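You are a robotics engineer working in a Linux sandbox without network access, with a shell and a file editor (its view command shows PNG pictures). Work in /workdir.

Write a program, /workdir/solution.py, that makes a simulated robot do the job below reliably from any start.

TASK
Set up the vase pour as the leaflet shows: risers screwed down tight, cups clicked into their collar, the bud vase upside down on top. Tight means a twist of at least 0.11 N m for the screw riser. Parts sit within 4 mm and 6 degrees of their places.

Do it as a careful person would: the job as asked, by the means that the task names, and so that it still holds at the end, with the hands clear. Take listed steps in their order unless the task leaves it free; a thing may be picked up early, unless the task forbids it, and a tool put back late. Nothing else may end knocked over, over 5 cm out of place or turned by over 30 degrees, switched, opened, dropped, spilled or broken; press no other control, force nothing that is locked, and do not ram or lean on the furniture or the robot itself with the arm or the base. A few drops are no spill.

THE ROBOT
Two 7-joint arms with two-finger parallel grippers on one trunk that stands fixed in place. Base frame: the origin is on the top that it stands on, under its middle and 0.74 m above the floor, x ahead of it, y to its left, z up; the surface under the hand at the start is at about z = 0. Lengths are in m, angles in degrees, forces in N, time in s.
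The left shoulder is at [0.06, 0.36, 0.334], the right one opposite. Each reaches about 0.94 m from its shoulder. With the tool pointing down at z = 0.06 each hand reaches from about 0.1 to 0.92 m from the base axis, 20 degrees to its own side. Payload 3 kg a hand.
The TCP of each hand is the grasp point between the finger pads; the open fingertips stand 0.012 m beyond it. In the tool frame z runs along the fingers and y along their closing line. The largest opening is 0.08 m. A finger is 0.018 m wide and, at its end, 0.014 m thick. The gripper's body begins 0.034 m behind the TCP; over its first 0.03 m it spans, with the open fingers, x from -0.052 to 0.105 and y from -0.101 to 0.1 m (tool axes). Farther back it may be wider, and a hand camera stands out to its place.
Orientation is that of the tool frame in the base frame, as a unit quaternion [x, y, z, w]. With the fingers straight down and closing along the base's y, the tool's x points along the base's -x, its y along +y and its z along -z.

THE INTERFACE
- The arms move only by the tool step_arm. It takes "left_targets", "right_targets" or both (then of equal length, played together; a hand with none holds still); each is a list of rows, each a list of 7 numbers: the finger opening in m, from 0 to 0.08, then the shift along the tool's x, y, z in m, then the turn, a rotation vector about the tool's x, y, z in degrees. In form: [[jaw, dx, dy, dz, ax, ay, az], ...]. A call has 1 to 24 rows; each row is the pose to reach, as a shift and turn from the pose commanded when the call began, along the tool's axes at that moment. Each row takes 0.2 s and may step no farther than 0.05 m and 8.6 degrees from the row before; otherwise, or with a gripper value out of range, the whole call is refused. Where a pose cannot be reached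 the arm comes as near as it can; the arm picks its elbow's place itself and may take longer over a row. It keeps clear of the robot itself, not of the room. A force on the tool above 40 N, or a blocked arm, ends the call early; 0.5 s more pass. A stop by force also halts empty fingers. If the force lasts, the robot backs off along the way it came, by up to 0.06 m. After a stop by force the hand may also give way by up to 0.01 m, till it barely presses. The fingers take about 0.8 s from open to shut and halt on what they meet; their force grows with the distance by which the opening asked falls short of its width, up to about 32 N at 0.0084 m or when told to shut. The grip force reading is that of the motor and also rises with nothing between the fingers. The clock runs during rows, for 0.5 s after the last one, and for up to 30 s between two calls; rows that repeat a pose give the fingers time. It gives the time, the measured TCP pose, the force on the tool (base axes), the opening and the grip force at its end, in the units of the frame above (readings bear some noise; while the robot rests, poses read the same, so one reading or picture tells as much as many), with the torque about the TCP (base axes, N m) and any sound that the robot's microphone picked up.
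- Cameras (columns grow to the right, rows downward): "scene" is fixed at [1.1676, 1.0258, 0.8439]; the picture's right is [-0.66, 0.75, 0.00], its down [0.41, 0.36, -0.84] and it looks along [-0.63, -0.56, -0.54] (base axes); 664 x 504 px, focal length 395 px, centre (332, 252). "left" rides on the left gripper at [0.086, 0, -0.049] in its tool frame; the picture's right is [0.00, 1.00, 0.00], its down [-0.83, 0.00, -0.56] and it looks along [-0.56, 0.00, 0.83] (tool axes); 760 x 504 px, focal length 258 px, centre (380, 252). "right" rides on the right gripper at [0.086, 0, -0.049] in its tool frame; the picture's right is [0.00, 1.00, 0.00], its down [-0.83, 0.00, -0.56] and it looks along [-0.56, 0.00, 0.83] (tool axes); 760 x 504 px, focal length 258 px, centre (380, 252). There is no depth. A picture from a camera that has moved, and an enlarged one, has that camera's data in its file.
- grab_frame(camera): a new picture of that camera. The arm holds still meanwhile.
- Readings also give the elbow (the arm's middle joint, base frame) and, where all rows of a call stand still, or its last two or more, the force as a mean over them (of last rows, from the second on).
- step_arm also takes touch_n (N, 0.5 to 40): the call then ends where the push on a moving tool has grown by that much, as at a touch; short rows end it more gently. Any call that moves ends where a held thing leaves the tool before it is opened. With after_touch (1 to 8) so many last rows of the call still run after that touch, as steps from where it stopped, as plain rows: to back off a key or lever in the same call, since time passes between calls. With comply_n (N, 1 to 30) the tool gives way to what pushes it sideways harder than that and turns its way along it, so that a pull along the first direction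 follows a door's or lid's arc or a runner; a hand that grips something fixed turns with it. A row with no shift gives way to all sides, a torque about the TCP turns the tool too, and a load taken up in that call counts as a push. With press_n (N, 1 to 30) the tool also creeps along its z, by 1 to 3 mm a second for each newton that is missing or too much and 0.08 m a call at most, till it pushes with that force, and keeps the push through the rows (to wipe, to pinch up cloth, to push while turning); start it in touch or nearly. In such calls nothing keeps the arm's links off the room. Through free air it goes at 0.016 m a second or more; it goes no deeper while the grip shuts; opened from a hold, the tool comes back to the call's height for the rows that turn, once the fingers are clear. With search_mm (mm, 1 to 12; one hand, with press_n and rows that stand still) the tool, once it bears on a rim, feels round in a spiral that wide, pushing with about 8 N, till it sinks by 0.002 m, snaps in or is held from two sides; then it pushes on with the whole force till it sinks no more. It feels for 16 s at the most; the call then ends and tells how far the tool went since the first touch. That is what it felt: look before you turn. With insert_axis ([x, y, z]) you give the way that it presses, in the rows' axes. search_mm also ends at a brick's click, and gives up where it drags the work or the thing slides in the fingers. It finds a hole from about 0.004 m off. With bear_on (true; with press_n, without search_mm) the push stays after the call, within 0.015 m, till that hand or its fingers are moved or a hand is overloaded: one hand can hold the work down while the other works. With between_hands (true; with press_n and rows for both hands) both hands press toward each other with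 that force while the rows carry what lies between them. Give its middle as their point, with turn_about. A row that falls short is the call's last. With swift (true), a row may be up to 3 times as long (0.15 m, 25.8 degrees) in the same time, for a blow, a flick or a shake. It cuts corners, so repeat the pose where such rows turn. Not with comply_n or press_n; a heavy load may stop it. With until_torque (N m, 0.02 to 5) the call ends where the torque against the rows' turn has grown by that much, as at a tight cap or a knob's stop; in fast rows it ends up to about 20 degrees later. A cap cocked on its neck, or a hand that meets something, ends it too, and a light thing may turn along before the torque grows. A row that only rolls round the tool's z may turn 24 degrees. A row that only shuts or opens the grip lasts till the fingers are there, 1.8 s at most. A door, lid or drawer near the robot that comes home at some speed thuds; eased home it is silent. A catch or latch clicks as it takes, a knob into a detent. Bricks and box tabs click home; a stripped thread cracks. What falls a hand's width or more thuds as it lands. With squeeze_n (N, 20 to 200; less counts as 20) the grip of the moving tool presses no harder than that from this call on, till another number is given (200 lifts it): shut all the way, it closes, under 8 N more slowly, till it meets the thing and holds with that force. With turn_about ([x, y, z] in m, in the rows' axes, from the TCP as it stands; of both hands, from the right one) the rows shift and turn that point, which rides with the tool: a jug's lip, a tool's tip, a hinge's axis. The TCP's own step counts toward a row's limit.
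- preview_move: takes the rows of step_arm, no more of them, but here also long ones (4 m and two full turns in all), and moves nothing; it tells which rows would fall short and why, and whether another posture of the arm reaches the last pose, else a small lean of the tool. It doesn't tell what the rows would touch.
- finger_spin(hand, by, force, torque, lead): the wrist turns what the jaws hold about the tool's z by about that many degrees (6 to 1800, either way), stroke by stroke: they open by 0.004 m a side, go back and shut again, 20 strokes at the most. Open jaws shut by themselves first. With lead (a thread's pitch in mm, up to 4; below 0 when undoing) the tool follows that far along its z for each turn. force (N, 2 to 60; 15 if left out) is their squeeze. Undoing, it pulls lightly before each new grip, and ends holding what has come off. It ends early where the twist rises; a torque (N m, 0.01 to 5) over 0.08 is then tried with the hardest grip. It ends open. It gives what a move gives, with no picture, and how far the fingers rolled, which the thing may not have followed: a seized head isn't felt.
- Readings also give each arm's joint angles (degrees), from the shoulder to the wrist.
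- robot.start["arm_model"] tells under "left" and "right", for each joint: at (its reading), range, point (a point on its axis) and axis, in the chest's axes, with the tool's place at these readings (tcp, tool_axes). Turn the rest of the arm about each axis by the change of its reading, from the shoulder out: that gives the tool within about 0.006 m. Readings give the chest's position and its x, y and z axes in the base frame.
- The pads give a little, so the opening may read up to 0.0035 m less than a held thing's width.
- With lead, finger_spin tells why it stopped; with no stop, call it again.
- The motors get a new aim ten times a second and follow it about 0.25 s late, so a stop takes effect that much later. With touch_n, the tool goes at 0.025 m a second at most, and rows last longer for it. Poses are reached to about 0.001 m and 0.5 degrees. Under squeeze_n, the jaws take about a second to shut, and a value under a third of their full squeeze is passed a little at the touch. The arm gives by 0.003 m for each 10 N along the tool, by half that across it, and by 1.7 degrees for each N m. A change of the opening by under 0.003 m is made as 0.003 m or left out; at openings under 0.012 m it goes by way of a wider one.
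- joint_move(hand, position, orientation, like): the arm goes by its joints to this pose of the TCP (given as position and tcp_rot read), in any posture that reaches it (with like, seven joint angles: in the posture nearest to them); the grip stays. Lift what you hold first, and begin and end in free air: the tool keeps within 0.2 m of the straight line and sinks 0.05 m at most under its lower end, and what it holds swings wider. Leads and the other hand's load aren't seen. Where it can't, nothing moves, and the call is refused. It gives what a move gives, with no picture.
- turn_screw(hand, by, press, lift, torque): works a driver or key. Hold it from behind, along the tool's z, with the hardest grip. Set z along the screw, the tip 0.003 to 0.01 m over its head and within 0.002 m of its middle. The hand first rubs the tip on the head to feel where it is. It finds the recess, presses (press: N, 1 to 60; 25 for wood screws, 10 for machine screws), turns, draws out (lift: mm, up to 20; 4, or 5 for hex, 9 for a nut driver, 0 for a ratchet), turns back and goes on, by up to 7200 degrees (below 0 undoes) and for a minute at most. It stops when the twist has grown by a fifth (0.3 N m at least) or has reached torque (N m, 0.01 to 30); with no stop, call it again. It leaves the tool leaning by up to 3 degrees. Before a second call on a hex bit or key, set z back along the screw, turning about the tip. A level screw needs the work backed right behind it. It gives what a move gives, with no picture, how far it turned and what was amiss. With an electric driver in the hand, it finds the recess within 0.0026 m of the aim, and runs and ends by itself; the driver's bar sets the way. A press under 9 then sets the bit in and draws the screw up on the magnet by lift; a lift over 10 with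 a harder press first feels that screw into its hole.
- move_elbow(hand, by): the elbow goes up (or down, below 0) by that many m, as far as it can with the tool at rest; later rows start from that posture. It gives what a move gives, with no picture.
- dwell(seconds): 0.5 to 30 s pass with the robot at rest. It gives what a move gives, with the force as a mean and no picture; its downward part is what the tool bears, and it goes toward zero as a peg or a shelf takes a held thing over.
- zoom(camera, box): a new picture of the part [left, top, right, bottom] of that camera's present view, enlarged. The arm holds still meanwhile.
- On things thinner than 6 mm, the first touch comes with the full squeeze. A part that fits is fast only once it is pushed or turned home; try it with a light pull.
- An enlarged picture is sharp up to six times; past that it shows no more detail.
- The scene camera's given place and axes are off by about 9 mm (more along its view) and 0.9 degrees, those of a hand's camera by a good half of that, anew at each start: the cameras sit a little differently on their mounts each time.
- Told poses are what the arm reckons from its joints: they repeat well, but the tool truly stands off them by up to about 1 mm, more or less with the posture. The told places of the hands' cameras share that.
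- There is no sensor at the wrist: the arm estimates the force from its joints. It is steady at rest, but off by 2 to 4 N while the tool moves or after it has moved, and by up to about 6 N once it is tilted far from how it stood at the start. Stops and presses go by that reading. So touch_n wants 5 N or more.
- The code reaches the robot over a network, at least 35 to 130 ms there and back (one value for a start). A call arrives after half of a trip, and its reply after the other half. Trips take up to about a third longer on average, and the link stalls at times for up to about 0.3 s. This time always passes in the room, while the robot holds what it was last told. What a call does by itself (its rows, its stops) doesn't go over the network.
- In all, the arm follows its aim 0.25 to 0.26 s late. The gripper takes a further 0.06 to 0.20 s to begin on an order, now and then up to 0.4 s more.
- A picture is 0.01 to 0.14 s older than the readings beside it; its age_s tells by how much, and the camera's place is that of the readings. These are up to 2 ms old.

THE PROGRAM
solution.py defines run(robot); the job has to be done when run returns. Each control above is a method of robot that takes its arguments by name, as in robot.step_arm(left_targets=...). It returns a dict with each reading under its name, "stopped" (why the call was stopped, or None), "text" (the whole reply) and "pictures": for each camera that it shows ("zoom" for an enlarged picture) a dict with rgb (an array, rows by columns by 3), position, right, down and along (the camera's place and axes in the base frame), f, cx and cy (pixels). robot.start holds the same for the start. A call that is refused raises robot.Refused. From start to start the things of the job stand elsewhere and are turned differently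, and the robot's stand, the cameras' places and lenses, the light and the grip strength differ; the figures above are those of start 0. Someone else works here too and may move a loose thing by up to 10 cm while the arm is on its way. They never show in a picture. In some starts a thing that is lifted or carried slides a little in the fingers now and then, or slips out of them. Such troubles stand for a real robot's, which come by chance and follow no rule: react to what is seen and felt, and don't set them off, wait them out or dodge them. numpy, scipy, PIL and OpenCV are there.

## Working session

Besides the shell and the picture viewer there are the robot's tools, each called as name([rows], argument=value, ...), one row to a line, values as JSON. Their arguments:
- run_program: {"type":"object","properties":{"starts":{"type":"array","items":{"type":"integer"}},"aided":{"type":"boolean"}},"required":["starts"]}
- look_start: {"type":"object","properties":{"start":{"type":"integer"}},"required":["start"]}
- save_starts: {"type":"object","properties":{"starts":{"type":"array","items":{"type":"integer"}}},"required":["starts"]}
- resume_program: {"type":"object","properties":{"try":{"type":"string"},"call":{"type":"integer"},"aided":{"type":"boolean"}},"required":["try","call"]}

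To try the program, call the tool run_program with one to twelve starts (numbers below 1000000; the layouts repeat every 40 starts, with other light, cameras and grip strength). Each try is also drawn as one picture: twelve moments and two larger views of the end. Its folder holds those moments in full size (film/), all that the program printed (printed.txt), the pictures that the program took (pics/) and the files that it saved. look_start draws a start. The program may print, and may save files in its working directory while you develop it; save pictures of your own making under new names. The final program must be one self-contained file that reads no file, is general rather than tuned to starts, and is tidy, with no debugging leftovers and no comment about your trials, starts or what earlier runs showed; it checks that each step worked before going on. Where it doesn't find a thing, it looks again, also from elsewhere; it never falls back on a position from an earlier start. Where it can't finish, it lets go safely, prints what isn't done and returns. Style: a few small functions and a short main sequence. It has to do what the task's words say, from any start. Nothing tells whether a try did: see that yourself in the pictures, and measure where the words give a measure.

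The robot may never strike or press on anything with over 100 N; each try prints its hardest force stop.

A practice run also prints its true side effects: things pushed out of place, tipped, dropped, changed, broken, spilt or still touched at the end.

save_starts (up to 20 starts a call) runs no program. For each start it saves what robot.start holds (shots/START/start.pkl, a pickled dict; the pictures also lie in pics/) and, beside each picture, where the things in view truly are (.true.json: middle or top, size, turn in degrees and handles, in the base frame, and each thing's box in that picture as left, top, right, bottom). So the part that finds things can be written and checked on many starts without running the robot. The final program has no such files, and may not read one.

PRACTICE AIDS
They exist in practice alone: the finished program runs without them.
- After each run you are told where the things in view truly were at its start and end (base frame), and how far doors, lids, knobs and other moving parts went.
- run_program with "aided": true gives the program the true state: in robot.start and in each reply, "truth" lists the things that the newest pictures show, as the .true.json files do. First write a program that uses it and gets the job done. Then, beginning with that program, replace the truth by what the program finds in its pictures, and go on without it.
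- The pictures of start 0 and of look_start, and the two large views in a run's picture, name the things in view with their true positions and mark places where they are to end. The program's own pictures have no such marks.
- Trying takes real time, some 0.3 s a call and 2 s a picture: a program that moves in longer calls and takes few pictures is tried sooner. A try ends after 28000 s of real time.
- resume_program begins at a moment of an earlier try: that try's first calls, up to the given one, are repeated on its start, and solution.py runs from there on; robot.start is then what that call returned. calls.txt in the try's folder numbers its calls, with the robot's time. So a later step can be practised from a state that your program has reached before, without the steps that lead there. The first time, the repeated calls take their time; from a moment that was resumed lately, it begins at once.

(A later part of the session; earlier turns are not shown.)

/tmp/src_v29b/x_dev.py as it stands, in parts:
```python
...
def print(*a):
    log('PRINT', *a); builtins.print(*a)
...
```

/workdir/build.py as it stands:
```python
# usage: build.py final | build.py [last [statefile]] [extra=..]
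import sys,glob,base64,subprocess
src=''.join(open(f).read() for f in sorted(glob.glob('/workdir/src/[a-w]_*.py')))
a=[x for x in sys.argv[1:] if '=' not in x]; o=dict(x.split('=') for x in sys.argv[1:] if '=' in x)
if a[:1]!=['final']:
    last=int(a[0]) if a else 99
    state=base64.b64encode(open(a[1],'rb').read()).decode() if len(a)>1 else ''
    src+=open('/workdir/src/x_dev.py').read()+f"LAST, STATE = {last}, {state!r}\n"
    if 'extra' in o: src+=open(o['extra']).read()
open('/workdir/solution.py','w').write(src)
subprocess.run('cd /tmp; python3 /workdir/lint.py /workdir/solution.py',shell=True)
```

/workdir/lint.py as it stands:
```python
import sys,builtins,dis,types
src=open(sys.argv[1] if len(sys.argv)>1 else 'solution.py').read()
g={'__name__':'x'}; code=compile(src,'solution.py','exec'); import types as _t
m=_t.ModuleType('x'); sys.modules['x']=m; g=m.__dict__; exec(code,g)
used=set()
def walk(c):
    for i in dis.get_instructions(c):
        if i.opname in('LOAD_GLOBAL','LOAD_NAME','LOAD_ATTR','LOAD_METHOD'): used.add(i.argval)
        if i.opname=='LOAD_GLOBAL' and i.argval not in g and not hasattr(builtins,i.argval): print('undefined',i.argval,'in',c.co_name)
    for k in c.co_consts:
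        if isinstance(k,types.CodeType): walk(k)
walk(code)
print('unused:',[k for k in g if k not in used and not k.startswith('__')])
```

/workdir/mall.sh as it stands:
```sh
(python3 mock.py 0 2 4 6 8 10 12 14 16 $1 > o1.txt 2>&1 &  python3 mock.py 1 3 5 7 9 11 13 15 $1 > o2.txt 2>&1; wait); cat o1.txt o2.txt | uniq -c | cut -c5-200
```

View /workdir/runs/029_start48/film.png

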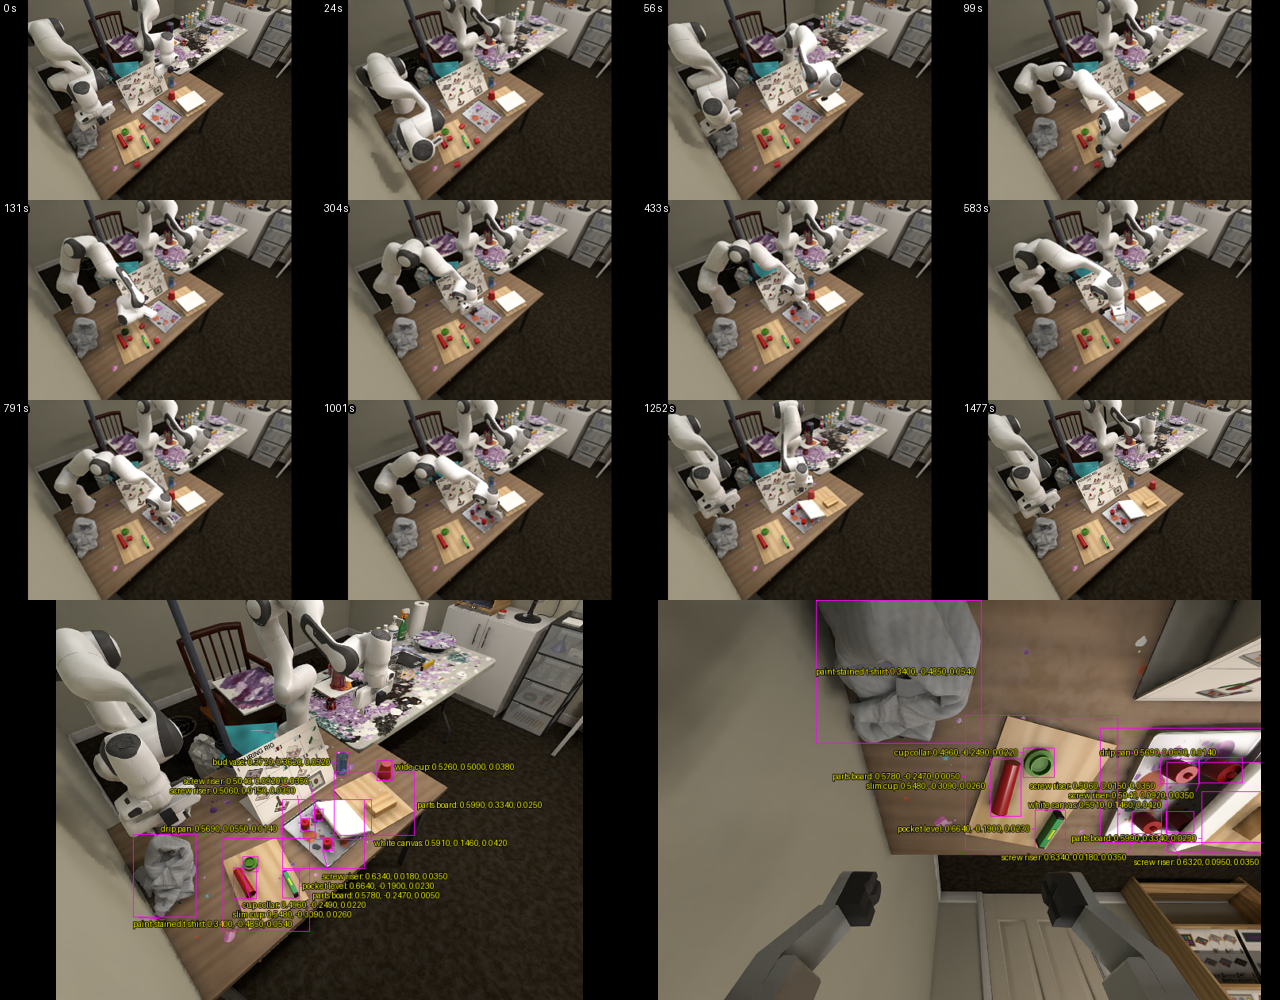

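```bash
cd /workdir && python3 build.py final && timeout 570 bash mall.sh
```

```text
unused: ['run']
  1    carry 0.09 turn 119 [([0.53, 0.23], 15, 'out'), ([0.64, 0.38], 10, 'out')] t 4
  1 0 sim 1212 s, calls 289, pics 100, cpu 29 built 10
  1    carry 0.09 turn 95 [([0.58, 0.27], 15, 'out'), ([0.69, 0.43], 10, 'out')] t 3
  1 2 sim 1201 s, calls 287, pics 100, cpu 22 built 10
  1 Setback: no room to handle the riser
  1 Setback: no room to carry the canvas
  1    carry 0.09 turn 1 [([0.59, 0.3], 20, 'out'), ([0.69, 0.47], 15, 'in')] t 31
  1 4 sim 1238 s, calls 315, pics 112, cpu 97 built 10
  1 Setback: no room to handle the riser
  1    carry 0.115 turn 74 [([0.61, 0.18], 10, 'out'), ([0.69, 0.35], 10, 'out')] t 7
  1 6 sim 1206 s, calls 289, pics 102, cpu 33 built 10
  1 Setback: no room to carry the canvas
  1    carry 0.09 turn 104 [([0.58, 0.26], 15, 'out'), ([0.72, 0.39], 10, 'out')] t 5
  1 8 sim 1215 s, calls 293, pics 102, cpu 39 built 10
  1    carry 0.115 turn 76 [([0.53, 0.23], 5, 'out'), ([0.64, 0.39], 10, 'out')] t 7
  1 10 sim 1214 s, calls 299, pics 100, cpu 29 built 10
  1 Setback: no room to carry the canvas
  1    carry 0.09 turn -6 [([0.54, 0.23], 10, 'out'), ([0.64, 0.4], 10, 'out')] t 5
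  1 12 sim 1254 s, calls 317, pics 118, cpu 43 built 10
  1    carry 0.09 turn 90 [([0.58, 0.17], 10, 'out'), ([0.69, 0.33], 10, 'out')] t 4
  1 14 sim 1171 s, calls 276, pics 92, cpu 27 built 10
  2 Setback: no room to handle the riser
  1    carry 0.09 turn 77 [([0.6, 0.15], 5, 'out'), ([0.7, 0.31], 10, 'out')] t 4
  1 16 sim 1308 s, calls 346, pics 136, cpu 35 built 10
  1 Setback: no room to carry the canvas
  1    carry 0.09 turn -75 [([0.55, 0.26], 10, 'out'), ([0.45, 0.43], 10, 'out')] t 2
  1 1 sim 1210 s, calls 293, pics 102, cpu 36 built 10
  1 Setback: no room to handle the riser
  1 Setback: no room to carry the canvas
  1    carry 0.09 turn 1 [([0.57, 0.28], 15, 'out'), ([0.68, 0.43], 10, 'in')] t 5
  1 3 sim 1289 s, calls 338, pics 128, cpu 51 built 10
  1    carry 0.09 turn 74 [([0.53, 0.23], 10, 'out'), ([0.64, 0.39], 10, 'out')] t 4
  1 5 sim 1180 s, calls 278, pics 92, cpu 26 built 10
  1 Setback: no room to carry the canvas
  1    carry 0.09 turn 65 [([0.58, 0.27], 10, 'out'), ([0.69, 0.43], 10, 'out')] t 4
  1 7 sim 1259 s, calls 322, pics 118, cpu 43 built 10
  1 Setback: no room to handle the riser
  1 Setback: no room to carry the canvas
  1    carry 0.09 turn 83 [([0.58, 0.27], 15, 'out'), ([0.69, 0.43], 10, 'out')] t 4
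  1 9 sim 1240 s, calls 316, pics 120, cpu 44 built 10
  1 Setback: no room to handle the riser
  1 Setback: no room to carry the canvas
  1    carry 0.09 turn -0 [([0.5, 0.18], 10, 'out'), ([0.61, 0.34], 10, 'in')] t 5
  1 11 sim 1248 s, calls 311, pics 112, cpu 45 built 10
  1 Setback: no room to carry the canvas
  1    carry 0.09 turn 102 [([0.53, 0.22], 10, 'out'), ([0.63, 0.38], 15, 'out')] t 5
  1 13 sim 1226 s, calls 300, pics 102, cpu 41 built 10
  3 Setback: no room to handle the riser
  1    carry 0.09 turn 2 [([0.59, 0.16], 10, 'out'), ([0.7, 0.32], 10, 'out')] t 5
  1 15 sim 1280 s, calls 335, pics 122, cpu 33 built 10
```

```bash
cd /workdir && python3 build.py && rm -rf /tmp/src_v30 && cp -r src /tmp/src_v30
```

```text
unused: []
```

run_program(starts=[81,83,84,86,87,88,89,91,92,93,97,98], aided=true)

```text
start 81: the program ran to its end; ended at 1677 s after 639 calls; force stops 0; side effects: none; picture: runs/032_start81/film.png
truly, at the start (base frame, m): drip pan middle [0.457, 0.027, 0.014], turned -167.0 degrees; white canvas middle [0.497, 0.344, 0.045], turned 88.0 degrees; pocket level middle [0.532, -0.183, 0.023], turned -169.0 degrees; wide cup middle [0.356, 0.268, 0.047], turned -174.0 degrees; bud vase middle [0.334, 0.379, 0.061], turned 11.0 degrees; screw riser middle [0.592, -0.302, 0.026], turned 114.0 degrees; screw riser middle [0.585, -0.244, 0.032], turned 101.0 degrees; screw riser middle [0.526, -0.332, 0.032], turned 101.0 degrees; screw riser middle [0.418, -0.185, 0.026], turned 2.0 degrees; cup collar middle [0.454, -0.391, 0.021], turned -75.0 degrees; slim cup middle [0.438, -0.266, 0.026], turned 77.0 degrees; parts board middle [0.478, -0.27, 0.005], turned 101.0 degrees; parts board middle [0.447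, 0.346, 0.025], turned 88.0 degrees
truly, at the end (base frame, m): drip pan middle [0.455, 0.025, 0.014], turned -170.0 degrees; white canvas middle [0.456, 0.025, 0.057], turned 10.0 degrees; pocket level middle [0.535, 0.04, 0.079], turned -80.0 degrees; wide cup middle [0.457, 0.026, 0.102], turned 177.0 degrees; bud vase middle [0.456, 0.026, 0.214], turned -177.0 degrees; screw riser middle [0.525, -0.001, 0.035], turned 98.0 degrees; screw riser middle [0.399, -0.025, 0.035], turned 92.0 degrees; screw riser middle [0.511, 0.074, 0.035], turned 105.0 degrees; cup collar middle [0.457, 0.026, 0.142], turned -31.0 degrees; slim cup middle [0.457, 0.026, 0.201], turned 180.0 degrees; paint-stained t-shirt middle [0.24, -0.535, 0.054], its own corners (two of the hem, then the upper outer ends) [[0.219, -0.629, 0.002], [0.223, -0.592, 0.001], [0.318, -0.634, 0.021], [0.256, -0.63, 0.002]], the middle of its top edge [0.239, -0.486, 0.099], 12% lying open; parts board middle [0.447, 0.346, 0.025], turned 88.0 degrees; parts board middle [0.478, -0.27, 0.005], turned 101.0 degrees
Setback: the riser has moved
Setback: no room to carry the canvas
Setback: the fingertips did not meet the collar

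start 83: the program ran to its end; ended at 1580 s after 589 calls; force stops 0; side effects: none; picture: runs/032_start83/film.png
truly, at the start (base frame, m): drip pan middle [0.56, 0.06, 0.014], turned 90.0 degrees; white canvas middle [0.625, 0.354, 0.045], turned 89.0 degrees; pocket level middle [0.703, -0.218, 0.023], turned 128.0 degrees; wide cup middle [0.458, 0.293, 0.047], turned 174.0 degrees; bud vase middle [0.333, 0.343, 0.028], turned -166.0 degrees; screw riser middle [0.648, -0.109, 0.021], turned 173.0 degrees; screw riser middle [0.562, -0.228, 0.026], turned 45.0 degrees; screw riser middle [0.624, -0.244, 0.026], turned -103.0 degrees; screw riser middle [0.699, -0.316, 0.026], turned 8.0 degrees; cup collar middle [0.534, -0.309, 0.022], turned 96.0 degrees; slim cup middle [0.55, -0.143, 0.026], turned 47.0 degrees; parts board middle [0.575, 0.355, 0.025], turned 89.0 degrees; parts board middle [0.601, -0.241, 0.005], turned 96.0 degrees; paint-stained t-shirt middle [0.34, -0.485, 0.054], its own corners (two of the hem, then the upper outer ends) [[0.319, -0.579, 0.002], [0.323, -0.542, 0.001], [0.418, -0.584, 0.021], [0.356, -0.58, 0.002]], the middle of its top edge [0.339, -0.436, 0.099], 12% lying open
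truly, at the end (base frame, m): drip pan middle [0.558, 0.055, 0.014], turned 88.0 degrees; white canvas middle [0.557, 0.054, 0.057], turned 88.0 degrees; pocket level middle [0.555, -0.026, 0.079], turned 178.0 degrees; wide cup middle [0.556, 0.054, 0.102], turned 145.0 degrees; bud vase middle [0.557, 0.053, 0.214], turned -101.0 degrees; screw riser middle [0.594, -0.01, 0.035], turned 22.0 degrees; screw riser middle [0.517, -0.008, 0.035], turned 16.0 degrees; cup collar middle [0.556, 0.054, 0.142], turned 111.0 degrees; slim cup middle [0.556, 0.054, 0.201], turned 180.0 degrees; paint-stained t-shirt middle [0.34, -0.485, 0.054], its own corners (two of the hem, then the upper outer ends) [[0.319, -0.579, 0.002], [0.323, -0.542, 0.001], [0.418, -0.584, 0.021], [0.356, -0.58, 0.002]], the middle of its top edge [0.339, -0.436, 0.099], 12% lying open; parts board middle [0.575, 0.355, 0.025], turned 89.0 degrees; parts board middle [0.601, -0.241, 0.005], turned 96.0 degrees
Setback: no room to handle the riser
Setback: no room to carry the canvas

start 84: the program ran to its end; ended at 1710 s after 598 calls; force stops 0; side effects: none; picture: runs/032_start84/film.png
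truly, at the start (base frame, m): drip pan middle [0.546, 0.072, 0.014], turned 94.0 degrees; white canvas middle [0.639, 0.385, 0.045], turned 93.0 degrees; pocket level middle [0.694, -0.209, 0.023], turned 18.0 degrees; wide cup middle [0.377, 0.446, 0.038], turned 143.0 degrees; bud vase middle [0.455, 0.306, 0.061], turned -67.0 degrees; screw riser middle [0.695, -0.283, 0.026], turned 120.0 degrees; screw riser middle [0.634, -0.303, 0.026], turned 149.0 degrees; screw riser middle [0.56, -0.235, 0.026], turned 163.0 degrees; screw riser middle [0.598, -0.089, 0.017], turned -72.0 degrees; cup collar middle [0.671, -0.13, 0.022], turned 17.0 degrees; slim cup middle [0.539, -0.164, 0.026], turned -123.0 degrees; parts board middle [0.589, 0.383, 0.025], turned 93.0 degrees; parts board middle [0.583, -0.241, 0.005], turned 106.0 degrees; paint-stained t-shirt middle [0.34, -0.485, 0.054], its own corners (two of the hem, then the upper outer ends) [[0.319, -0.579, 0.002], [0.323, -0.542, 0.001], [0.418, -0.584, 0.021], [0.356, -0.58, 0.002]], the middle of its top edge [0.339, -0.436, 0.099], 12% lying open; leaflet middle [0.237, 0.014, 0.133], turned 95.0 degrees
truly, at the end (base frame, m): drip pan middle [0.543, 0.068, 0.014], turned 91.0 degrees; white canvas middle [0.543, 0.068, 0.057], turned 91.0 degrees; pocket level middle [0.545, -0.013, 0.079], turned 1.0 degrees; wide cup middle [0.544, 0.067, 0.102], turned 144.0 degrees; bud vase middle [0.545, 0.066, 0.214], turned -156.0 degrees; screw riser middle [0.581, 0.132, 0.035], turned 166.0 degrees; screw riser middle [0.505, 0.003, 0.035], turned -107.0 degrees; screw riser middle [0.504, 0.131, 0.035], turned 180.0 degrees; screw riser middle [0.582, 0.004, 0.035], turned -114.0 degrees; cup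 collar middle [0.544, 0.067, 0.142], turned 18.0 degrees; slim cup middle [0.544, 0.067, 0.201], turned -150.0 degrees; paint-stained t-shirt middle [0.34, -0.485, 0.054], its own corners (two of the hem, then the upper outer ends) [[0.319, -0.579, 0.002], [0.323, -0.542, 0.001], [0.418, -0.584, 0.021], [0.356, -0.58, 0.002]], the middle of its top edge [0.339, -0.436, 0.099], 12% lying open; parts board middle [0.589, 0.383, 0.025], turned 93.0 degrees; parts board middle [0.583, -0.241, 0.005], turned 106.0 degrees
Setback: no room to handle the riser
Setback: no room to carry the canvas

start 86: the program ran to its end; ended at 1501 s after 506 calls; force stops 0; side effects: none; picture: runs/032_start86/film.png
truly, at the start (base frame, m): drip pan middle [0.571, -0.049, 0.014], turned -6.0 degrees; white canvas middle [0.646, 0.263, 0.045], turned 100.0 degrees; pocket level middle [0.557, -0.222, 0.023], turned -23.0 degrees; wide cup middle [0.483, 0.173, 0.047], turned 154.0 degrees; bud vase middle [0.363, 0.297, 0.028], turned 100.0 degrees; screw riser middle [0.658, -0.394, 0.026], turned 165.0 degrees; screw riser middle [0.697, -0.255, 0.026], turned -147.0 degrees; screw riser middle [0.626, -0.308, 0.026], turned -175.0 degrees; screw riser middle [0.698, -0.336, 0.026], turned 131.0 degrees; cup collar middle [0.566, -0.417, 0.022], turned -4.0 degrees; slim cup middle [0.55, -0.277, 0.026], turned 49.0 degrees; parts board middle [0.588, -0.333, 0.005], turned 75.0 degrees; parts board middle [0.596, 0.254, 0.025], turned 100.0 degrees; leaflet middle [0.242, -0.034, 0.133], turned 109.0 degrees; paint-stained t-shirt middle [0.34, -0.585, 0.054], its own corners (two of the hem, then the upper outer ends) [[0.319, -0.679, 0.002],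 [0.323, -0.642, 0.001], [0.418, -0.683, 0.021], [0.356, -0.68, 0.002]], the middle of its top edge [0.339, -0.536, 0.099], 12% lying open
truly, at the end (base frame, m): drip pan middle [0.568, -0.057, 0.014], turned -8.0 degrees; white canvas middle [0.568, -0.056, 0.057], turned 172.0 degrees; pocket level middle [0.49, -0.044, 0.079], turned -98.0 degrees; wide cup middle [0.569, -0.057, 0.102], turned 154.0 degrees; bud vase middle [0.57, -0.058, 0.214], turned -46.0 degrees; screw riser middle [0.626, -0.105, 0.035], turned 178.0 degrees; screw riser middle [0.499, -0.086, 0.035], turned -111.0 degrees; screw riser middle [0.637, -0.029, 0.035], turned 136.0 degrees; cup collar middle [0.569, -0.057, 0.142], turned 4.0 degrees; slim cup middle [0.569, -0.057, 0.201], turned 165.0 degrees; paint-stained t-shirt middle [0.34, -0.585, 0.054], its own corners (two of the hem, then the upper outer ends) [[0.319, -0.679, 0.002], [0.323, -0.642, 0.001], [0.418, -0.683, 0.021], [0.356, -0.68, 0.002]], the middle of its top edge [0.339, -0.536, 0.099], 12% lying open; parts board middle [0.588, -0.333, 0.005], turned 75.0 degrees; parts board middle [0.596, 0.254, 0.025], turned 100.0 degrees
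Setback: no room to handle the riser

start 87: the program ran to its end; ended at 1648 s after 601 calls; force stops 0; side effects: none; picture: runs/032_start87/film.png
truly, at the start (base frame, m): drip pan middle [0.592, 0.062, 0.014], turned -24.0 degrees; white canvas middle [0.633, 0.35, 0.045], turned 91.0 degrees; pocket level middle [0.679, -0.212, 0.023], turned -50.0 degrees; wide cup middle [0.382, 0.379, 0.038], turned -105.0 degrees; bud vase middle [0.493, 0.301, 0.061], turned 6.0 degrees; screw riser middle [0.734, -0.357, 0.017], turned 77.0 degrees; screw riser middle [0.54, -0.134, 0.026], turned -163.0 degrees; screw riser middle [0.612, -0.284, 0.026], turned -150.0 degrees; screw riser middle [0.693, -0.29, 0.026], turned -170.0 degrees; cup collar middle [0.502, -0.295, 0.022], turned -33.0 degrees; slim cup middle [0.559, -0.221, 0.026], turned -122.0 degrees; leaflet middle [0.278, 0.089, 0.133], turned 90.0 degrees; parts board middle [0.556, -0.23, 0.005], turned 86.0 degrees; paint-stained t-shirt middle [0.34, -0.485, 0.054], its own corners (two of the hem, then the upper outer ends) [[0.319, -0.579, 0.002], [0.323, -0.542, 0.001], [0.418, -0.583, 0.021], [0.356, -0.58, 0.002]], the middle of its top edge [0.339, -0.436, 0.099], 12% lying open; parts board middle [0.583, 0.35, 0.025], turned 91.0 degrees
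truly, at the end (base frame, m): drip pan middle [0.585, 0.061, 0.014], turned -29.0 degrees; white canvas middle [0.586, 0.06, 0.057], turned 152.0 degrees; pocket level middle [0.516, 0.1, 0.079], turned -119.0 degrees; wide cup middle [0.583, 0.062, 0.102], turned -104.0 degrees; bud vase middle [0.586, 0.06, 0.214], turned 143.0 degrees; screw riser middle [0.51, 0.058, 0.035], turned -125.0 degrees; screw riser middle [0.622, -0.004, 0.035], turned -30.0 degrees; cup collar middle [0.583, 0.062, 0.142], turned -32.0 degrees; slim cup middle [0.583, 0.062, 0.201], turned -150.0 degrees; paint-stained t-shirt middle [0.34, -0.485, 0.054], its own corners (two of the hem, then the upper outer ends) [[0.319, -0.579, 0.002], [0.323, -0.542, 0.001], [0.418, -0.583, 0.021], [0.356, -0.58, 0.002]], the middle of its top edge [0.339, -0.436, 0.099], 12% lying open; parts board middle [0.583, 0.35, 0.025], turned 91.0 degrees; parts board middle [0.556, -0.23, 0.005], turned 86.0 degrees
Setback: no room to carry the canvas

start 88: the program ran to its end; ended at 1905 s after 780 calls; force stops 0; side effects: none; picture: runs/032_start88/film.png
truly, at the start (base frame, m): drip pan middle [0.571, 0.059, 0.014], turned 4.0 degrees; white canvas middle [0.648, 0.325, 0.045], turned 80.0 degrees; pocket level middle [0.665, -0.19, 0.023], turned 166.0 degrees; wide cup middle [0.488, 0.256, 0.047], turned -96.0 degrees; bud vase middle [0.372, 0.362, 0.052], turned 1.0 degrees; screw riser middle [0.717, -0.126, 0.017], turned 70.0 degrees; screw riser middle [0.749, -0.324, 0.017], turned -24.0 degrees; screw riser middle [0.552, -0.135, 0.026], turned 12.0 degrees; screw riser middle [0.572, -0.254, 0.026], turned 153.0 degrees; cup collar middle [0.497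, -0.249, 0.022], turned -99.0 degrees; slim cup middle [0.548, -0.309, 0.026], turned 82.0 degrees; paint-stained t-shirt middle [0.34, -0.485, 0.054], its own corners (two of the hem, then the upper outer ends) [[0.319, -0.579, 0.002], [0.323, -0.542, 0.001], [0.418, -0.583, 0.021], [0.356, -0.58, 0.002]], the middle of its top edge [0.339, -0.436, 0.099], 12% lying open; parts board middle [0.579, -0.246, 0.005], turned 76.0 degrees; leaflet middle [0.292, 0.103, 0.133], turned 90.0 degrees; parts board middle [0.598, 0.334, 0.025], turned 80.0 degrees
truly, at the end (base frame, m): drip pan middle [0.566, 0.056, 0.014], turned 1.0 degrees; white canvas middle [0.566, 0.058, 0.057], turned -179.0 degrees; pocket level middle [0.487, 0.057, 0.079], turned -89.0 degrees; wide cup middle [0.565, 0.059, 0.102], turned -153.0 degrees; bud vase middle [0.566, 0.059, 0.214], turned 60.0 degrees; screw riser middle [0.502, 0.094, 0.035], turned -155.0 degrees; screw riser middle [0.503, 0.017, 0.035], turned -59.0 degrees; screw riser middle [0.631, 0.019, 0.035], turned -38.0 degrees; screw riser middle [0.63, 0.096, 0.035], turned -134.0 degrees; cup collar middle [0.565, 0.059, 0.142], turned -116.0 degrees; slim cup middle [0.565, 0.059, 0.201], turned -177.0 degrees; paint-stained t-shirt middle [0.34, -0.485, 0.054], its own corners (two of the hem, then the upper outer ends) [[0.319, -0.579, 0.002], [0.323, -0.542, 0.001], [0.418, -0.583, 0.021], [0.356, -0.58, 0.002]], the middle of its top edge [0.339, -0.436, 0.099], 12% lying open; parts board middle [0.599, 0.334, 0.025], turned 80.0 degrees; parts board middle [0.579, -0.246, 0.005], turned 76.0 degrees; leaflet middle [0.292, 0.103, 0.133], turned 90.0 degrees
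Setback: the riser has slid in the fingers
Setback: the riser is no longer in the fingers
Setback: the riser is no longer in the fingers
Setback: no room to carry the canvas
Setback: the wide cup has slid in the fingers
Setback: the vase has slid in the fingers

start 89: the program ran to its end; ended at 1622 s after 588 calls; force stops 0; side effects: none; picture: runs/032_start89/film.png
truly, at the start (base frame, m): drip pan middle [0.596, 0.05, 0.014], turned -5.0 degrees; white canvas middle [0.635, 0.353, 0.045], turned 92.0 degrees; pocket level middle [0.698, -0.162, 0.023], turned 14.0 degrees; wide cup middle [0.464, 0.488, 0.042], turned -1.0 degrees; bud vase middle [0.478, 0.24, 0.061], turned -143.0 degrees; screw riser middle [0.679, -0.296, 0.032], turned 93.0 degrees; screw riser middle [0.64, -0.243, 0.026], turned -51.0 degrees; screw riser middle [0.621, -0.314, 0.026], turned -91.0 degrees; screw riser middle [0.622, -0.104, 0.022], turned 165.0 degrees; cup collar middle [0.51, -0.349, 0.021], turned 14.0 degrees; slim cup middle [0.516, -0.225, 0.026], turned 28.0 degrees; parts board middle [0.565, -0.232, 0.005], turned 93.0 degrees; parts board middle [0.585, 0.351, 0.025], turned 92.0 degrees; leaflet middle [0.256, 0.11, 0.133], turned 88.0 degrees; paint-stained t-shirt middle [0.34, -0.485, 0.054], its own corners (two of the hem, then the upper outer ends) [[0.319, -0.579, 0.002], [0.323, -0.542, 0.001], [0.418, -0.583, 0.021], [0.356, -0.58, 0.002]], the middle of its top edge [0.339, -0.436, 0.099], 12% lying open
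truly, at the end (base frame, m): drip pan middle [0.592, 0.048, 0.014], turned -8.0 degrees; white canvas middle [0.593, 0.048, 0.057], turned 173.0 degrees; pocket level middle [0.515, 0.059, 0.079], turned 82.0 degrees; wide cup middle [0.594, 0.049, 0.102], turned -29.0 degrees; bud vase middle [0.594, 0.049, 0.214], turned -51.0 degrees; screw riser middle [0.65, 0.001, 0.035], turned 105.0 degrees; screw riser middle [0.524, 0.019, 0.035], turned -89.0 degrees; cup collar middle [0.594, 0.049, 0.142], turned 31.0 degrees; slim cup middle [0.594, 0.049, 0.201], turned 166.0 degrees; paint-stained t-shirt middle [0.34, -0.485, 0.054], its own corners (two of the hem, then the upper outer ends) [[0.319, -0.579, 0.002], [0.323, -0.542, 0.001], [0.418, -0.583, 0.021], [0.356, -0.58, 0.002]], the middle of its top edge [0.339, -0.436, 0.099], 12% lying open; parts board middle [0.585, 0.351, 0.025], turned 92.0 degrees; parts board middle [0.565, -0.232, 0.005], turned 93.0 degrees
Setback: no room to handle the riser
Setback: no room to carry the canvas

start 91: the program ran to its end; ended at 1597 s after 581 calls; force stops 0; side effects: none; picture: runs/032_start91/film.png
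truly, at the start (base frame, m): drip pan middle [0.504, -0.054, 0.014], turned 89.0 degrees; white canvas middle [0.552, 0.258, 0.045], turned 89.0 degrees; pocket level middle [0.646, -0.265, 0.023], turned 158.0 degrees; wide cup middle [0.414, 0.179, 0.047], turned 76.0 degrees; bud vase middle [0.414, 0.348, 0.061], turned 3.0 degrees; screw riser middle [0.676, -0.425, 0.026], turned -138.0 degrees; screw riser middle [0.638, -0.346, 0.026], turned 47.0 degrees; screw riser middle [0.503, -0.251, 0.026], turned 75.0 degrees; screw riser middle [0.515, -0.321, 0.026], turned -129.0 degrees; cup collar middle [0.466, -0.403, 0.022], turned 94.0 degrees; slim cup middle [0.453, -0.328, 0.026], turned 50.0 degrees; parts board middle [0.537, -0.337, 0.005], turned 94.0 degrees; paint-stained t-shirt middle [0.29, -0.585, 0.054], its own corners (two of the hem, then the upper outer ends) [[0.269, -0.679, 0.002], [0.273, -0.642, 0.001], [0.368, -0.683, 0.021], [0.306, -0.68, 0.002]], the middle of its top edge [0.289, -0.536, 0.099], 12% lying open; parts board middle [0.502, 0.258, 0.025], turned 89.0 degrees; leaflet middle [0.219, -0.005, 0.133], turned 84.0 degrees
truly, at the end (base frame, m): drip pan middle [0.504, -0.059, 0.014], turned 86.0 degrees; white canvas middle [0.505, -0.058, 0.057], turned 85.0 degrees; pocket level middle [0.499, -0.138, 0.079], turned 176.0 degrees; wide cup middle [0.505, -0.058, 0.102], turned 75.0 degrees; bud vase middle [0.504, -0.058, 0.214], turned 147.0 degrees; screw riser middle [0.538, -0.125, 0.035], turned -79.0 degrees; screw riser middle [0.461, -0.119, 0.035], turned 30.0 degrees; cup collar middle [0.505, -0.058, 0.142], turned 123.0 degrees; slim cup middle [0.505, -0.058, 0.201], turned -176.0 degrees; paint-stained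 t-shirt middle [0.29, -0.585, 0.054], its own corners (two of the hem, then the upper outer ends) [[0.269, -0.679, 0.002], [0.273, -0.642, 0.001], [0.368, -0.683, 0.021], [0.306, -0.68, 0.002]], the middle of its top edge [0.289, -0.536, 0.099], 12% lying open; parts board middle [0.537, -0.337, 0.005], turned 94.0 degrees; parts board middle [0.502, 0.258, 0.025], turned 89.0 degrees
Setback: no room to handle the riser
Setback: no room to carry the canvas

start 92: the program ran to its end; ended at 1617 s after 578 calls; force stops 0; side effects: none; picture: runs/032_start92/film.png
truly, at the start (base frame, m): drip pan middle [0.555, 0.021, 0.014], turned 87.0 degrees; white canvas middle [0.59, 0.313, 0.045], turned 93.0 degrees; pocket level middle [0.682, -0.185, 0.023], turned -145.0 degrees; wide cup middle [0.442, 0.269, 0.047], turned -171.0 degrees; bud vase middle [0.325, 0.299, 0.052], turned 157.0 degrees; screw riser middle [0.623, -0.333, 0.026], turned -62.0 degrees; screw riser middle [0.6, -0.25, 0.026], turned -74.0 degrees; screw riser middle [0.527, -0.212, 0.026], turned 128.0 degrees; screw riser middle [0.583, -0.174, 0.026], turned -39.0 degrees; cup collar middle [0.509, -0.379, 0.022], turned 178.0 degrees; slim cup middle [0.463, -0.244, 0.067], turned 93.0 degrees; parts board middle [0.545, -0.279, 0.005], turned 93.0 degrees; parts board middle [0.541, 0.311, 0.025], turned 93.0 degrees; leaflet middle [0.262, -0.005, 0.133], turned 91.0 degrees; paint-stained t-shirt middle [0.29, -0.535, 0.054], its own corners (two of the hem, then the upper outer ends) [[0.269, -0.629, 0.002], [0.273, -0.592, 0.001], [0.368, -0.633, 0.021], [0.306, -0.63, 0.002]], the middle of its top edge [0.289, -0.486, 0.099], 12% lying open
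truly, at the end (base frame, m): drip pan middle [0.551, 0.016, 0.014], turned 85.0 degrees; white canvas middle [0.551, 0.017, 0.057], turned 85.0 degrees; pocket level middle [0.543, -0.063, 0.079], turned 175.0 degrees; wide cup middle [0.551, 0.017, 0.102], turned 146.0 degrees; bud vase middle [0.552, 0.016, 0.214], turned -7.0 degrees; screw riser middle [0.584, -0.051, 0.035], turned -5.0 degrees; screw riser middle [0.507, -0.044, 0.035], turned 6.0 degrees; screw riser middle [0.519, 0.084, 0.035], turned -133.0 degrees; screw riser middle [0.596, 0.077, 0.035], turned 21.0 degrees; cup collar middle [0.551, 0.017, 0.142], turned -166.0 degrees; slim cup middle [0.551, 0.017, 0.201], turned 92.0 degrees; paint-stained t-shirt middle [0.29, -0.535, 0.054], its own corners (two of the hem, then the upper outer ends) [[0.269, -0.629, 0.002], [0.273, -0.592, 0.001], [0.368, -0.633, 0.021], [0.306, -0.63, 0.002]], the middle of its top edge [0.289, -0.486, 0.099], 12% lying open; parts board middle [0.541, 0.311, 0.025], turned 93.0 degrees; parts board middle [0.545, -0.279, 0.005], turned 93.0 degrees
Setback: the riser has moved
Setback: no room to carry the canvas

start 93: the program ran to its end; ended at 1523 s after 547 calls; force stops 0; side effects: none; picture: runs/032_start93/film.png
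truly, at the start (base frame, m): drip pan middle [0.547, 0.037, 0.014], turned -168.0 degrees; white canvas middle [0.58, 0.3, 0.045], turned 90.0 degrees; pocket level middle [0.619, -0.2, 0.023], turned 57.0 degrees; wide cup middle [0.435, 0.257, 0.047], turned -75.0 degrees; bud vase middle [0.308, 0.313, 0.052], turned -105.0 degrees; screw riser middle [0.455, -0.168, 0.026], turned 150.0 degrees; screw riser middle [0.557, -0.34, 0.026], turned 8.0 degrees; screw riser middle [0.534, -0.205, 0.026], turned 35.0 degrees; screw riser middle [0.622, -0.333, 0.026], turned 47.0 degrees; cup collar middle [0.469, -0.345, 0.022], turned 23.0 degrees; slim cup middle [0.453, -0.262, 0.026], turned -96.0 degrees; parts board middle [0.53, 0.3, 0.025], turned 90.0 degrees; parts board middle [0.494, -0.276, 0.005], turned 86.0 degrees; paint-stained t-shirt middle [0.29, -0.535, 0.054], its own corners (two of the hem, then the upper outer ends) [[0.269, -0.629, 0.002], [0.273, -0.592, 0.001], [0.368, -0.633, 0.021], [0.306, -0.63, 0.002]], the middle of its top edge [0.289, -0.486, 0.099], 12% lying open
truly, at the end (base frame, m): drip pan middle [0.545, 0.033, 0.014], turned -171.0 degrees; white canvas middle [0.545, 0.034, 0.057], turned -170.0 degrees; pocket level middle [0.626, 0.047, 0.079], turned 100.0 degrees; wide cup middle [0.546, 0.034, 0.102], turned -75.0 degrees; bud vase middle [0.544, 0.032, 0.214], turned -90.0 degrees; screw riser middle [0.602, 0.082, 0.035], turned 150.0 degrees; screw riser middle [0.476, 0.061, 0.035], turned -105.0 degrees; screw riser middle [0.615, 0.006, 0.035], turned -180.0 degrees; screw riser middle [0.489, -0.015, 0.035], turned 178.0 degrees; cup collar middle [0.546, 0.034, 0.142], turned 22.0 degrees; slim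 cup middle [0.546, 0.034, 0.201], turned -150.0 degrees; paint-stained t-shirt middle [0.29, -0.535, 0.054], its own corners (two of the hem, then the upper outer ends) [[0.269, -0.629, 0.002], [0.273, -0.592, 0.001], [0.368, -0.633, 0.021], [0.306, -0.63, 0.002]], the middle of its top edge [0.289, -0.486, 0.099], 12% lying open; parts board middle [0.53, 0.3, 0.025], turned 90.0 degrees; parts board middle [0.494, -0.276, 0.005], turned 86.0 degrees
Setback: no room to carry the canvas

start 97: the program ran to its end; ended at 1863 s after 753 calls; force stops 0; side effects: none; picture: runs/032_start97/film.png
truly, at the start (base frame, m): drip pan middle [0.508, 0.023, 0.014], turned 94.0 degrees; white canvas middle [0.586, 0.304, 0.045], turned 89.0 degrees; pocket level middle [0.632, -0.185, 0.023], turned -161.0 degrees; wide cup middle [0.44, 0.251, 0.047], turned 89.0 degrees; bud vase middle [0.322, 0.279, 0.052], turned 119.0 degrees; screw riser middle [0.504, -0.31, 0.026], turned 2.0 degrees; screw riser middle [0.649, -0.274, 0.026], turned 99.0 degrees; screw riser middle [0.517, -0.184, 0.026], turned 113.0 degrees; screw riser middle [0.521, -0.246, 0.026], turned 69.0 degrees; cup collar middle [0.524, -0.394, 0.022], turned -122.0 degrees; slim cup middle [0.587, -0.265, 0.026], turned 143.0 degrees; parts board middle [0.54, -0.279, 0.005], turned 103.0 degrees; parts board middle [0.536, 0.305, 0.025], turned 89.0 degrees; paint-stained t-shirt middle [0.29, -0.535, 0.054], its own corners (two of the hem, then the upper outer ends) [[0.269, -0.629, 0.002], [0.273, -0.592, 0.001], [0.368, -0.633, 0.021], [0.306, -0.63, 0.002]], the middle of its top edge [0.289, -0.486, 0.099], 12% lying open; leaflet middle [0.229, -0.027, 0.133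], turned 93.0 degrees
truly, at the end (base frame, m): drip pan middle [0.506, 0.02, 0.014], turned 92.0 degrees; white canvas middle [0.507, 0.021, 0.057], turned 92.0 degrees; pocket level middle [0.51, -0.058, 0.079], turned -179.0 degrees; wide cup middle [0.506, 0.02, 0.102], turned 76.0 degrees; bud vase middle [0.506, 0.021, 0.214], turned 94.0 degrees; screw riser middle [0.47, -0.045, 0.035], turned 15.0 degrees; screw riser middle [0.547, -0.043, 0.035], turned -72.0 degrees; cup collar middle [0.506, 0.02, 0.142], turned -107.0 degrees; slim cup middle [0.506, 0.02, 0.201], turned -165.0 degrees; paint-stained t-shirt middle [0.29, -0.535, 0.054], its own corners (two of the hem, then the upper outer ends) [[0.269, -0.629, 0.002], [0.273, -0.592, 0.001], [0.368, -0.633, 0.021], [0.306, -0.63, 0.002]], the middle of its top edge [0.289, -0.486, 0.099], 12% lying open; parts board middle [0.536, 0.305, 0.025], turned 89.0 degrees; parts board middle [0.54, -0.279, 0.005], turned 103.0 degrees
Setback: the right hand was held up
Setback: no room to carry the canvas
Setback: the wide cup has slid in the fingers
Setback: the vase has slid in the fingers
Setback: no free way for the right arm

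start 98: the program ran to its end; ended at 1784 s after 692 calls; force stops 0; side effects: none; picture: runs/032_start98/film.png
truly, at the start (base frame, m): drip pan middle [0.556, 0.064, 0.014], turned -80.0 degrees; white canvas middle [0.641, 0.346, 0.045], turned 87.0 degrees; pocket level middle [0.69, -0.282, 0.023], turned -21.0 degrees; wide cup middle [0.493, 0.298, 0.047], turned 87.0 degrees; bud vase middle [0.453, 0.392, 0.061], turned 113.0 degrees; screw riser middle [0.548, -0.337, 0.026], turned -104.0 degrees; screw riser middle [0.532, -0.133, 0.026], turned -30.0 degrees; screw riser middle [0.554, -0.279, 0.026], turned -78.0 degrees; screw riser middle [0.646, -0.353, 0.023], turned 175.0 degrees; cup collar middle [0.663, -0.189, 0.022], turned -94.0 degrees; slim cup middle [0.523, -0.215, 0.026], turned -100.0 degrees; parts board middle [0.555, -0.23, 0.005], turned 91.0 degrees; parts board middle [0.591, 0.348, 0.025], turned 87.0 degrees; paint-stained t-shirt middle [0.34, -0.485, 0.054], its own corners (two of the hem, then the upper outer ends) [[0.319, -0.579, 0.002], [0.323, -0.542, 0.001], [0.418, -0.583, 0.021], [0.356, -0.58, 0.002]], the middle of its top edge [0.339, -0.436, 0.099], 12% lying open; leaflet middle [0.235, 0.053, 0.133], turned 99.0 degrees
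truly, at the end (base frame, m): drip pan middle [0.555, 0.063, 0.014], turned -82.0 degrees; white canvas middle [0.556, 0.064, 0.057], turned 99.0 degrees; pocket level middle [0.546, 0.144, 0.079], turned 8.0 degrees; wide cup middle [0.555, 0.064, 0.102], turned 88.0 degrees; bud vase middle [0.554, 0.063, 0.214], turned 67.0 degrees; screw riser middle [0.526, -0.006, 0.035], turned -150.0 degrees; screw riser middle [0.602, 0.005, 0.035], turned -24.0 degrees; cup collar middle [0.555, 0.064, 0.142], turned -117.0 degrees; slim cup middle [0.555, 0.064, 0.201], turned -150.0 degrees; paint-stained t-shirt middle [0.34, -0.485, 0.054], its own corners (two of the hem, then the upper outer ends) [[0.319, -0.579, 0.002], [0.323, -0.542, 0.001], [0.418, -0.583, 0.021], [0.356, -0.58, 0.002]], the middle of its top edge [0.339, -0.436, 0.099], 12% lying open; parts board middle [0.591, 0.348, 0.025], turned 87.0 degrees; parts board middle [0.555, -0.23, 0.005], turned 91.0 degrees
Setback: the riser has moved
Setback: no room to handle the riser
Setback: no room to carry the canvas
Setback: the level is no longer in the fingers
```

```bash
cd /workdir && for d in runs/032_start*; do echo "== $d"; grep " carry " $d/log.txt | grep -v PRINT | cut -c1-110; awk '/ carry [0-9]/{f=1} f&&/ l \[/&&/ r \[/{print} /laid/{f=0}' $d/log.txt | sed 's/.* r \[[^]]*\] w[0-9.]* F\(\[[^]]*\]\) l \[[^]]*\] w[0-9.]* F\(\[[^]]*\]\).*/\1 \2/' | python3 -c "
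import sys,numpy as np
o=[]
for l in sys.stdin:
    a,b=l.split('] [');a=np.array(eval(a+']'));b=np.array(eval('['+b));o.append('%.0f'%(np.linalg.norm((a-b)[:2])/2))
print('  F:',' '.join(o))"; done; grep -n "Setback\|BUG" runs/032_start{81,88,97,98}/log.txt | cut -c1-120
```

```text
== runs/032_start81
289|1119 carry 0.09 turn -77 [('[547.9 263.0 35.8]', 10, -0.17), ('[447.1 425.7 35.8]', 10, -0.17)]
  F: 2 2 1 3 8 13 12 11 12 2 1 1 1
== runs/032_start83
307|1134 carry 0.09 turn -0 [('[569.4 275.8 34.9]', 15, -0.26), ('[680.7 431.4 35.7]', 10, 0.17)]
  F: 1 2 1 6 10 10 7 8 8 1
== runs/032_start84
316|1232 carry 0.09 turn -2 [('[588.1 302.4 36.1]', 20, -0.34), ('[689.3 466.6 36.9]', 15, 0.26)]
  F: 2 1 3 6 12 16 13 11 12 2 0 1
== runs/032_start86
257|1074 carry 0.115 turn 72 [('[606.7 175.4 35.2]', 10, -0.17), ('[685.7 349.8 35.2]', 10, -0.17)]
  F: 1 2 0 4 8 14 12 12 12 3 2 3 2
== runs/032_start87
301|1165 carry 0.09 turn 60 [('[579.3 272.0 34.2]', 15, -0.26), ('[685.4 431.2 35.0]', 10, -0.17)]
  F: 2 2 1 4 9 6 6 6 1 1 1 3
== runs/032_start88
415|1320 carry 0.09 turn 100 [('[581.5 257.6 35.0]', 15, -0.26), ('[714.1 395.4 35.8]', 10, -0.17)]
  F: 2 2 4 10 15 10 10 9 3 1 1
== runs/032_start89
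332|1196 carry 0.09 turn 80 [('[583.2 271.9 33.9]', 15, -0.26), ('[686.3 433.0 34.6]', 10, -0.17)]
  F: 2 2 2 8 13 9 10 10 3 2 1
== runs/032_start91
312|1162 carry 0.115 turn -4 [('[606.0 178.0 37.3]', 10, 0.17), ('[499.4 337.0 37.3]', 10, -0.17)]
  F: 2 2 3 6 9 12 14 15 14 3 2 1
== runs/032_start92
338|1221 carry 0.09 turn -8 [('[541.3 232.0 35.0]', 10, -0.17), ('[640.3 395.8 35.0]', 10, 0.17)]
  F: 3 1 3 8 12 17 14 15 15 4 4 2
== runs/032_start93
260|1073 carry 0.09 turn 99 [('[527.0 221.3 34.3]', 10, -0.17), ('[634.2 379.8 34.3]', 10, -0.17)]
  F: 1 0 2 8 12 8 8 7 2 1 1
== runs/032_start97
359|1247 carry 0.09 turn 2 [('[532.0 225.9 35.2]', 10, -0.17), ('[641.7 382.7 35.2]', 10, -0.17)]
  F: 0 1 2 7 11 9 8 9 3 0 1
== runs/032_start98
366|1253 carry 0.09 turn 11 [('[584.0 269.1 34.5]', 15, -0.26), ('[699.4 421.7 35.3]', 10, 0.17)]
  F: 1 1 3 7 12 10 9 10 3 1 1
runs/032_start81/log.txt:90:96|319 PRINT Setback: the riser has moved
runs/032_start81/log.txt:264:255|1044 PRINT Setback: no room to carry the canvas
runs/032_start81/log.txt:429:427|1356 PRINT Setback: the fingertips did not meet the collar
runs/032_start88/log.txt:104:110|351 PRINT Setback: the riser has slid in the fingers
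runs/032_start88/log.txt:187:180|464 PRINT Setback: the riser is no longer in the fingers
runs/032_start88/log.txt:274:256|737 PRINT Setback: the riser is no longer in the fingers
runs/032_start88/log.txt:413:385|1253 PRINT Setback: no room to carry the canvas
runs/032_start88/log.txt:527:506|1472 PRINT Setback: the wide cup has slid in the fingers
runs/032_start88/log.txt:735:710|1778 PRINT Setback: the vase has slid in the fingers
runs/032_start97/log.txt:46:52|97 PRINT Setback: the right hand was held up
runs/032_start97/log.txt:333:328|1183 PRINT Setback: no room to carry the canvas
runs/032_start97/log.txt:448:450|1388 PRINT Setback: the wide cup has slid in the fingers
runs/032_start97/log.txt:652:653|1702 PRINT Setback: the vase has slid in the fingers
runs/032_start97/log.txt:718:717|1815 PRINT Setback: no free way for the right arm
runs/032_start98/log.txt:46:52|96 PRINT Setback: the riser has moved
runs/032_start98/log.txt:196:187|632 PRINT Setback: no room to handle the riser
runs/032_start98/log.txt:341:333|1186 PRINT Setback: no room to carry the canvas
runs/032_start98/log.txt:424:421|1342 PRINT Setback: the level is no longer in the fingers
```

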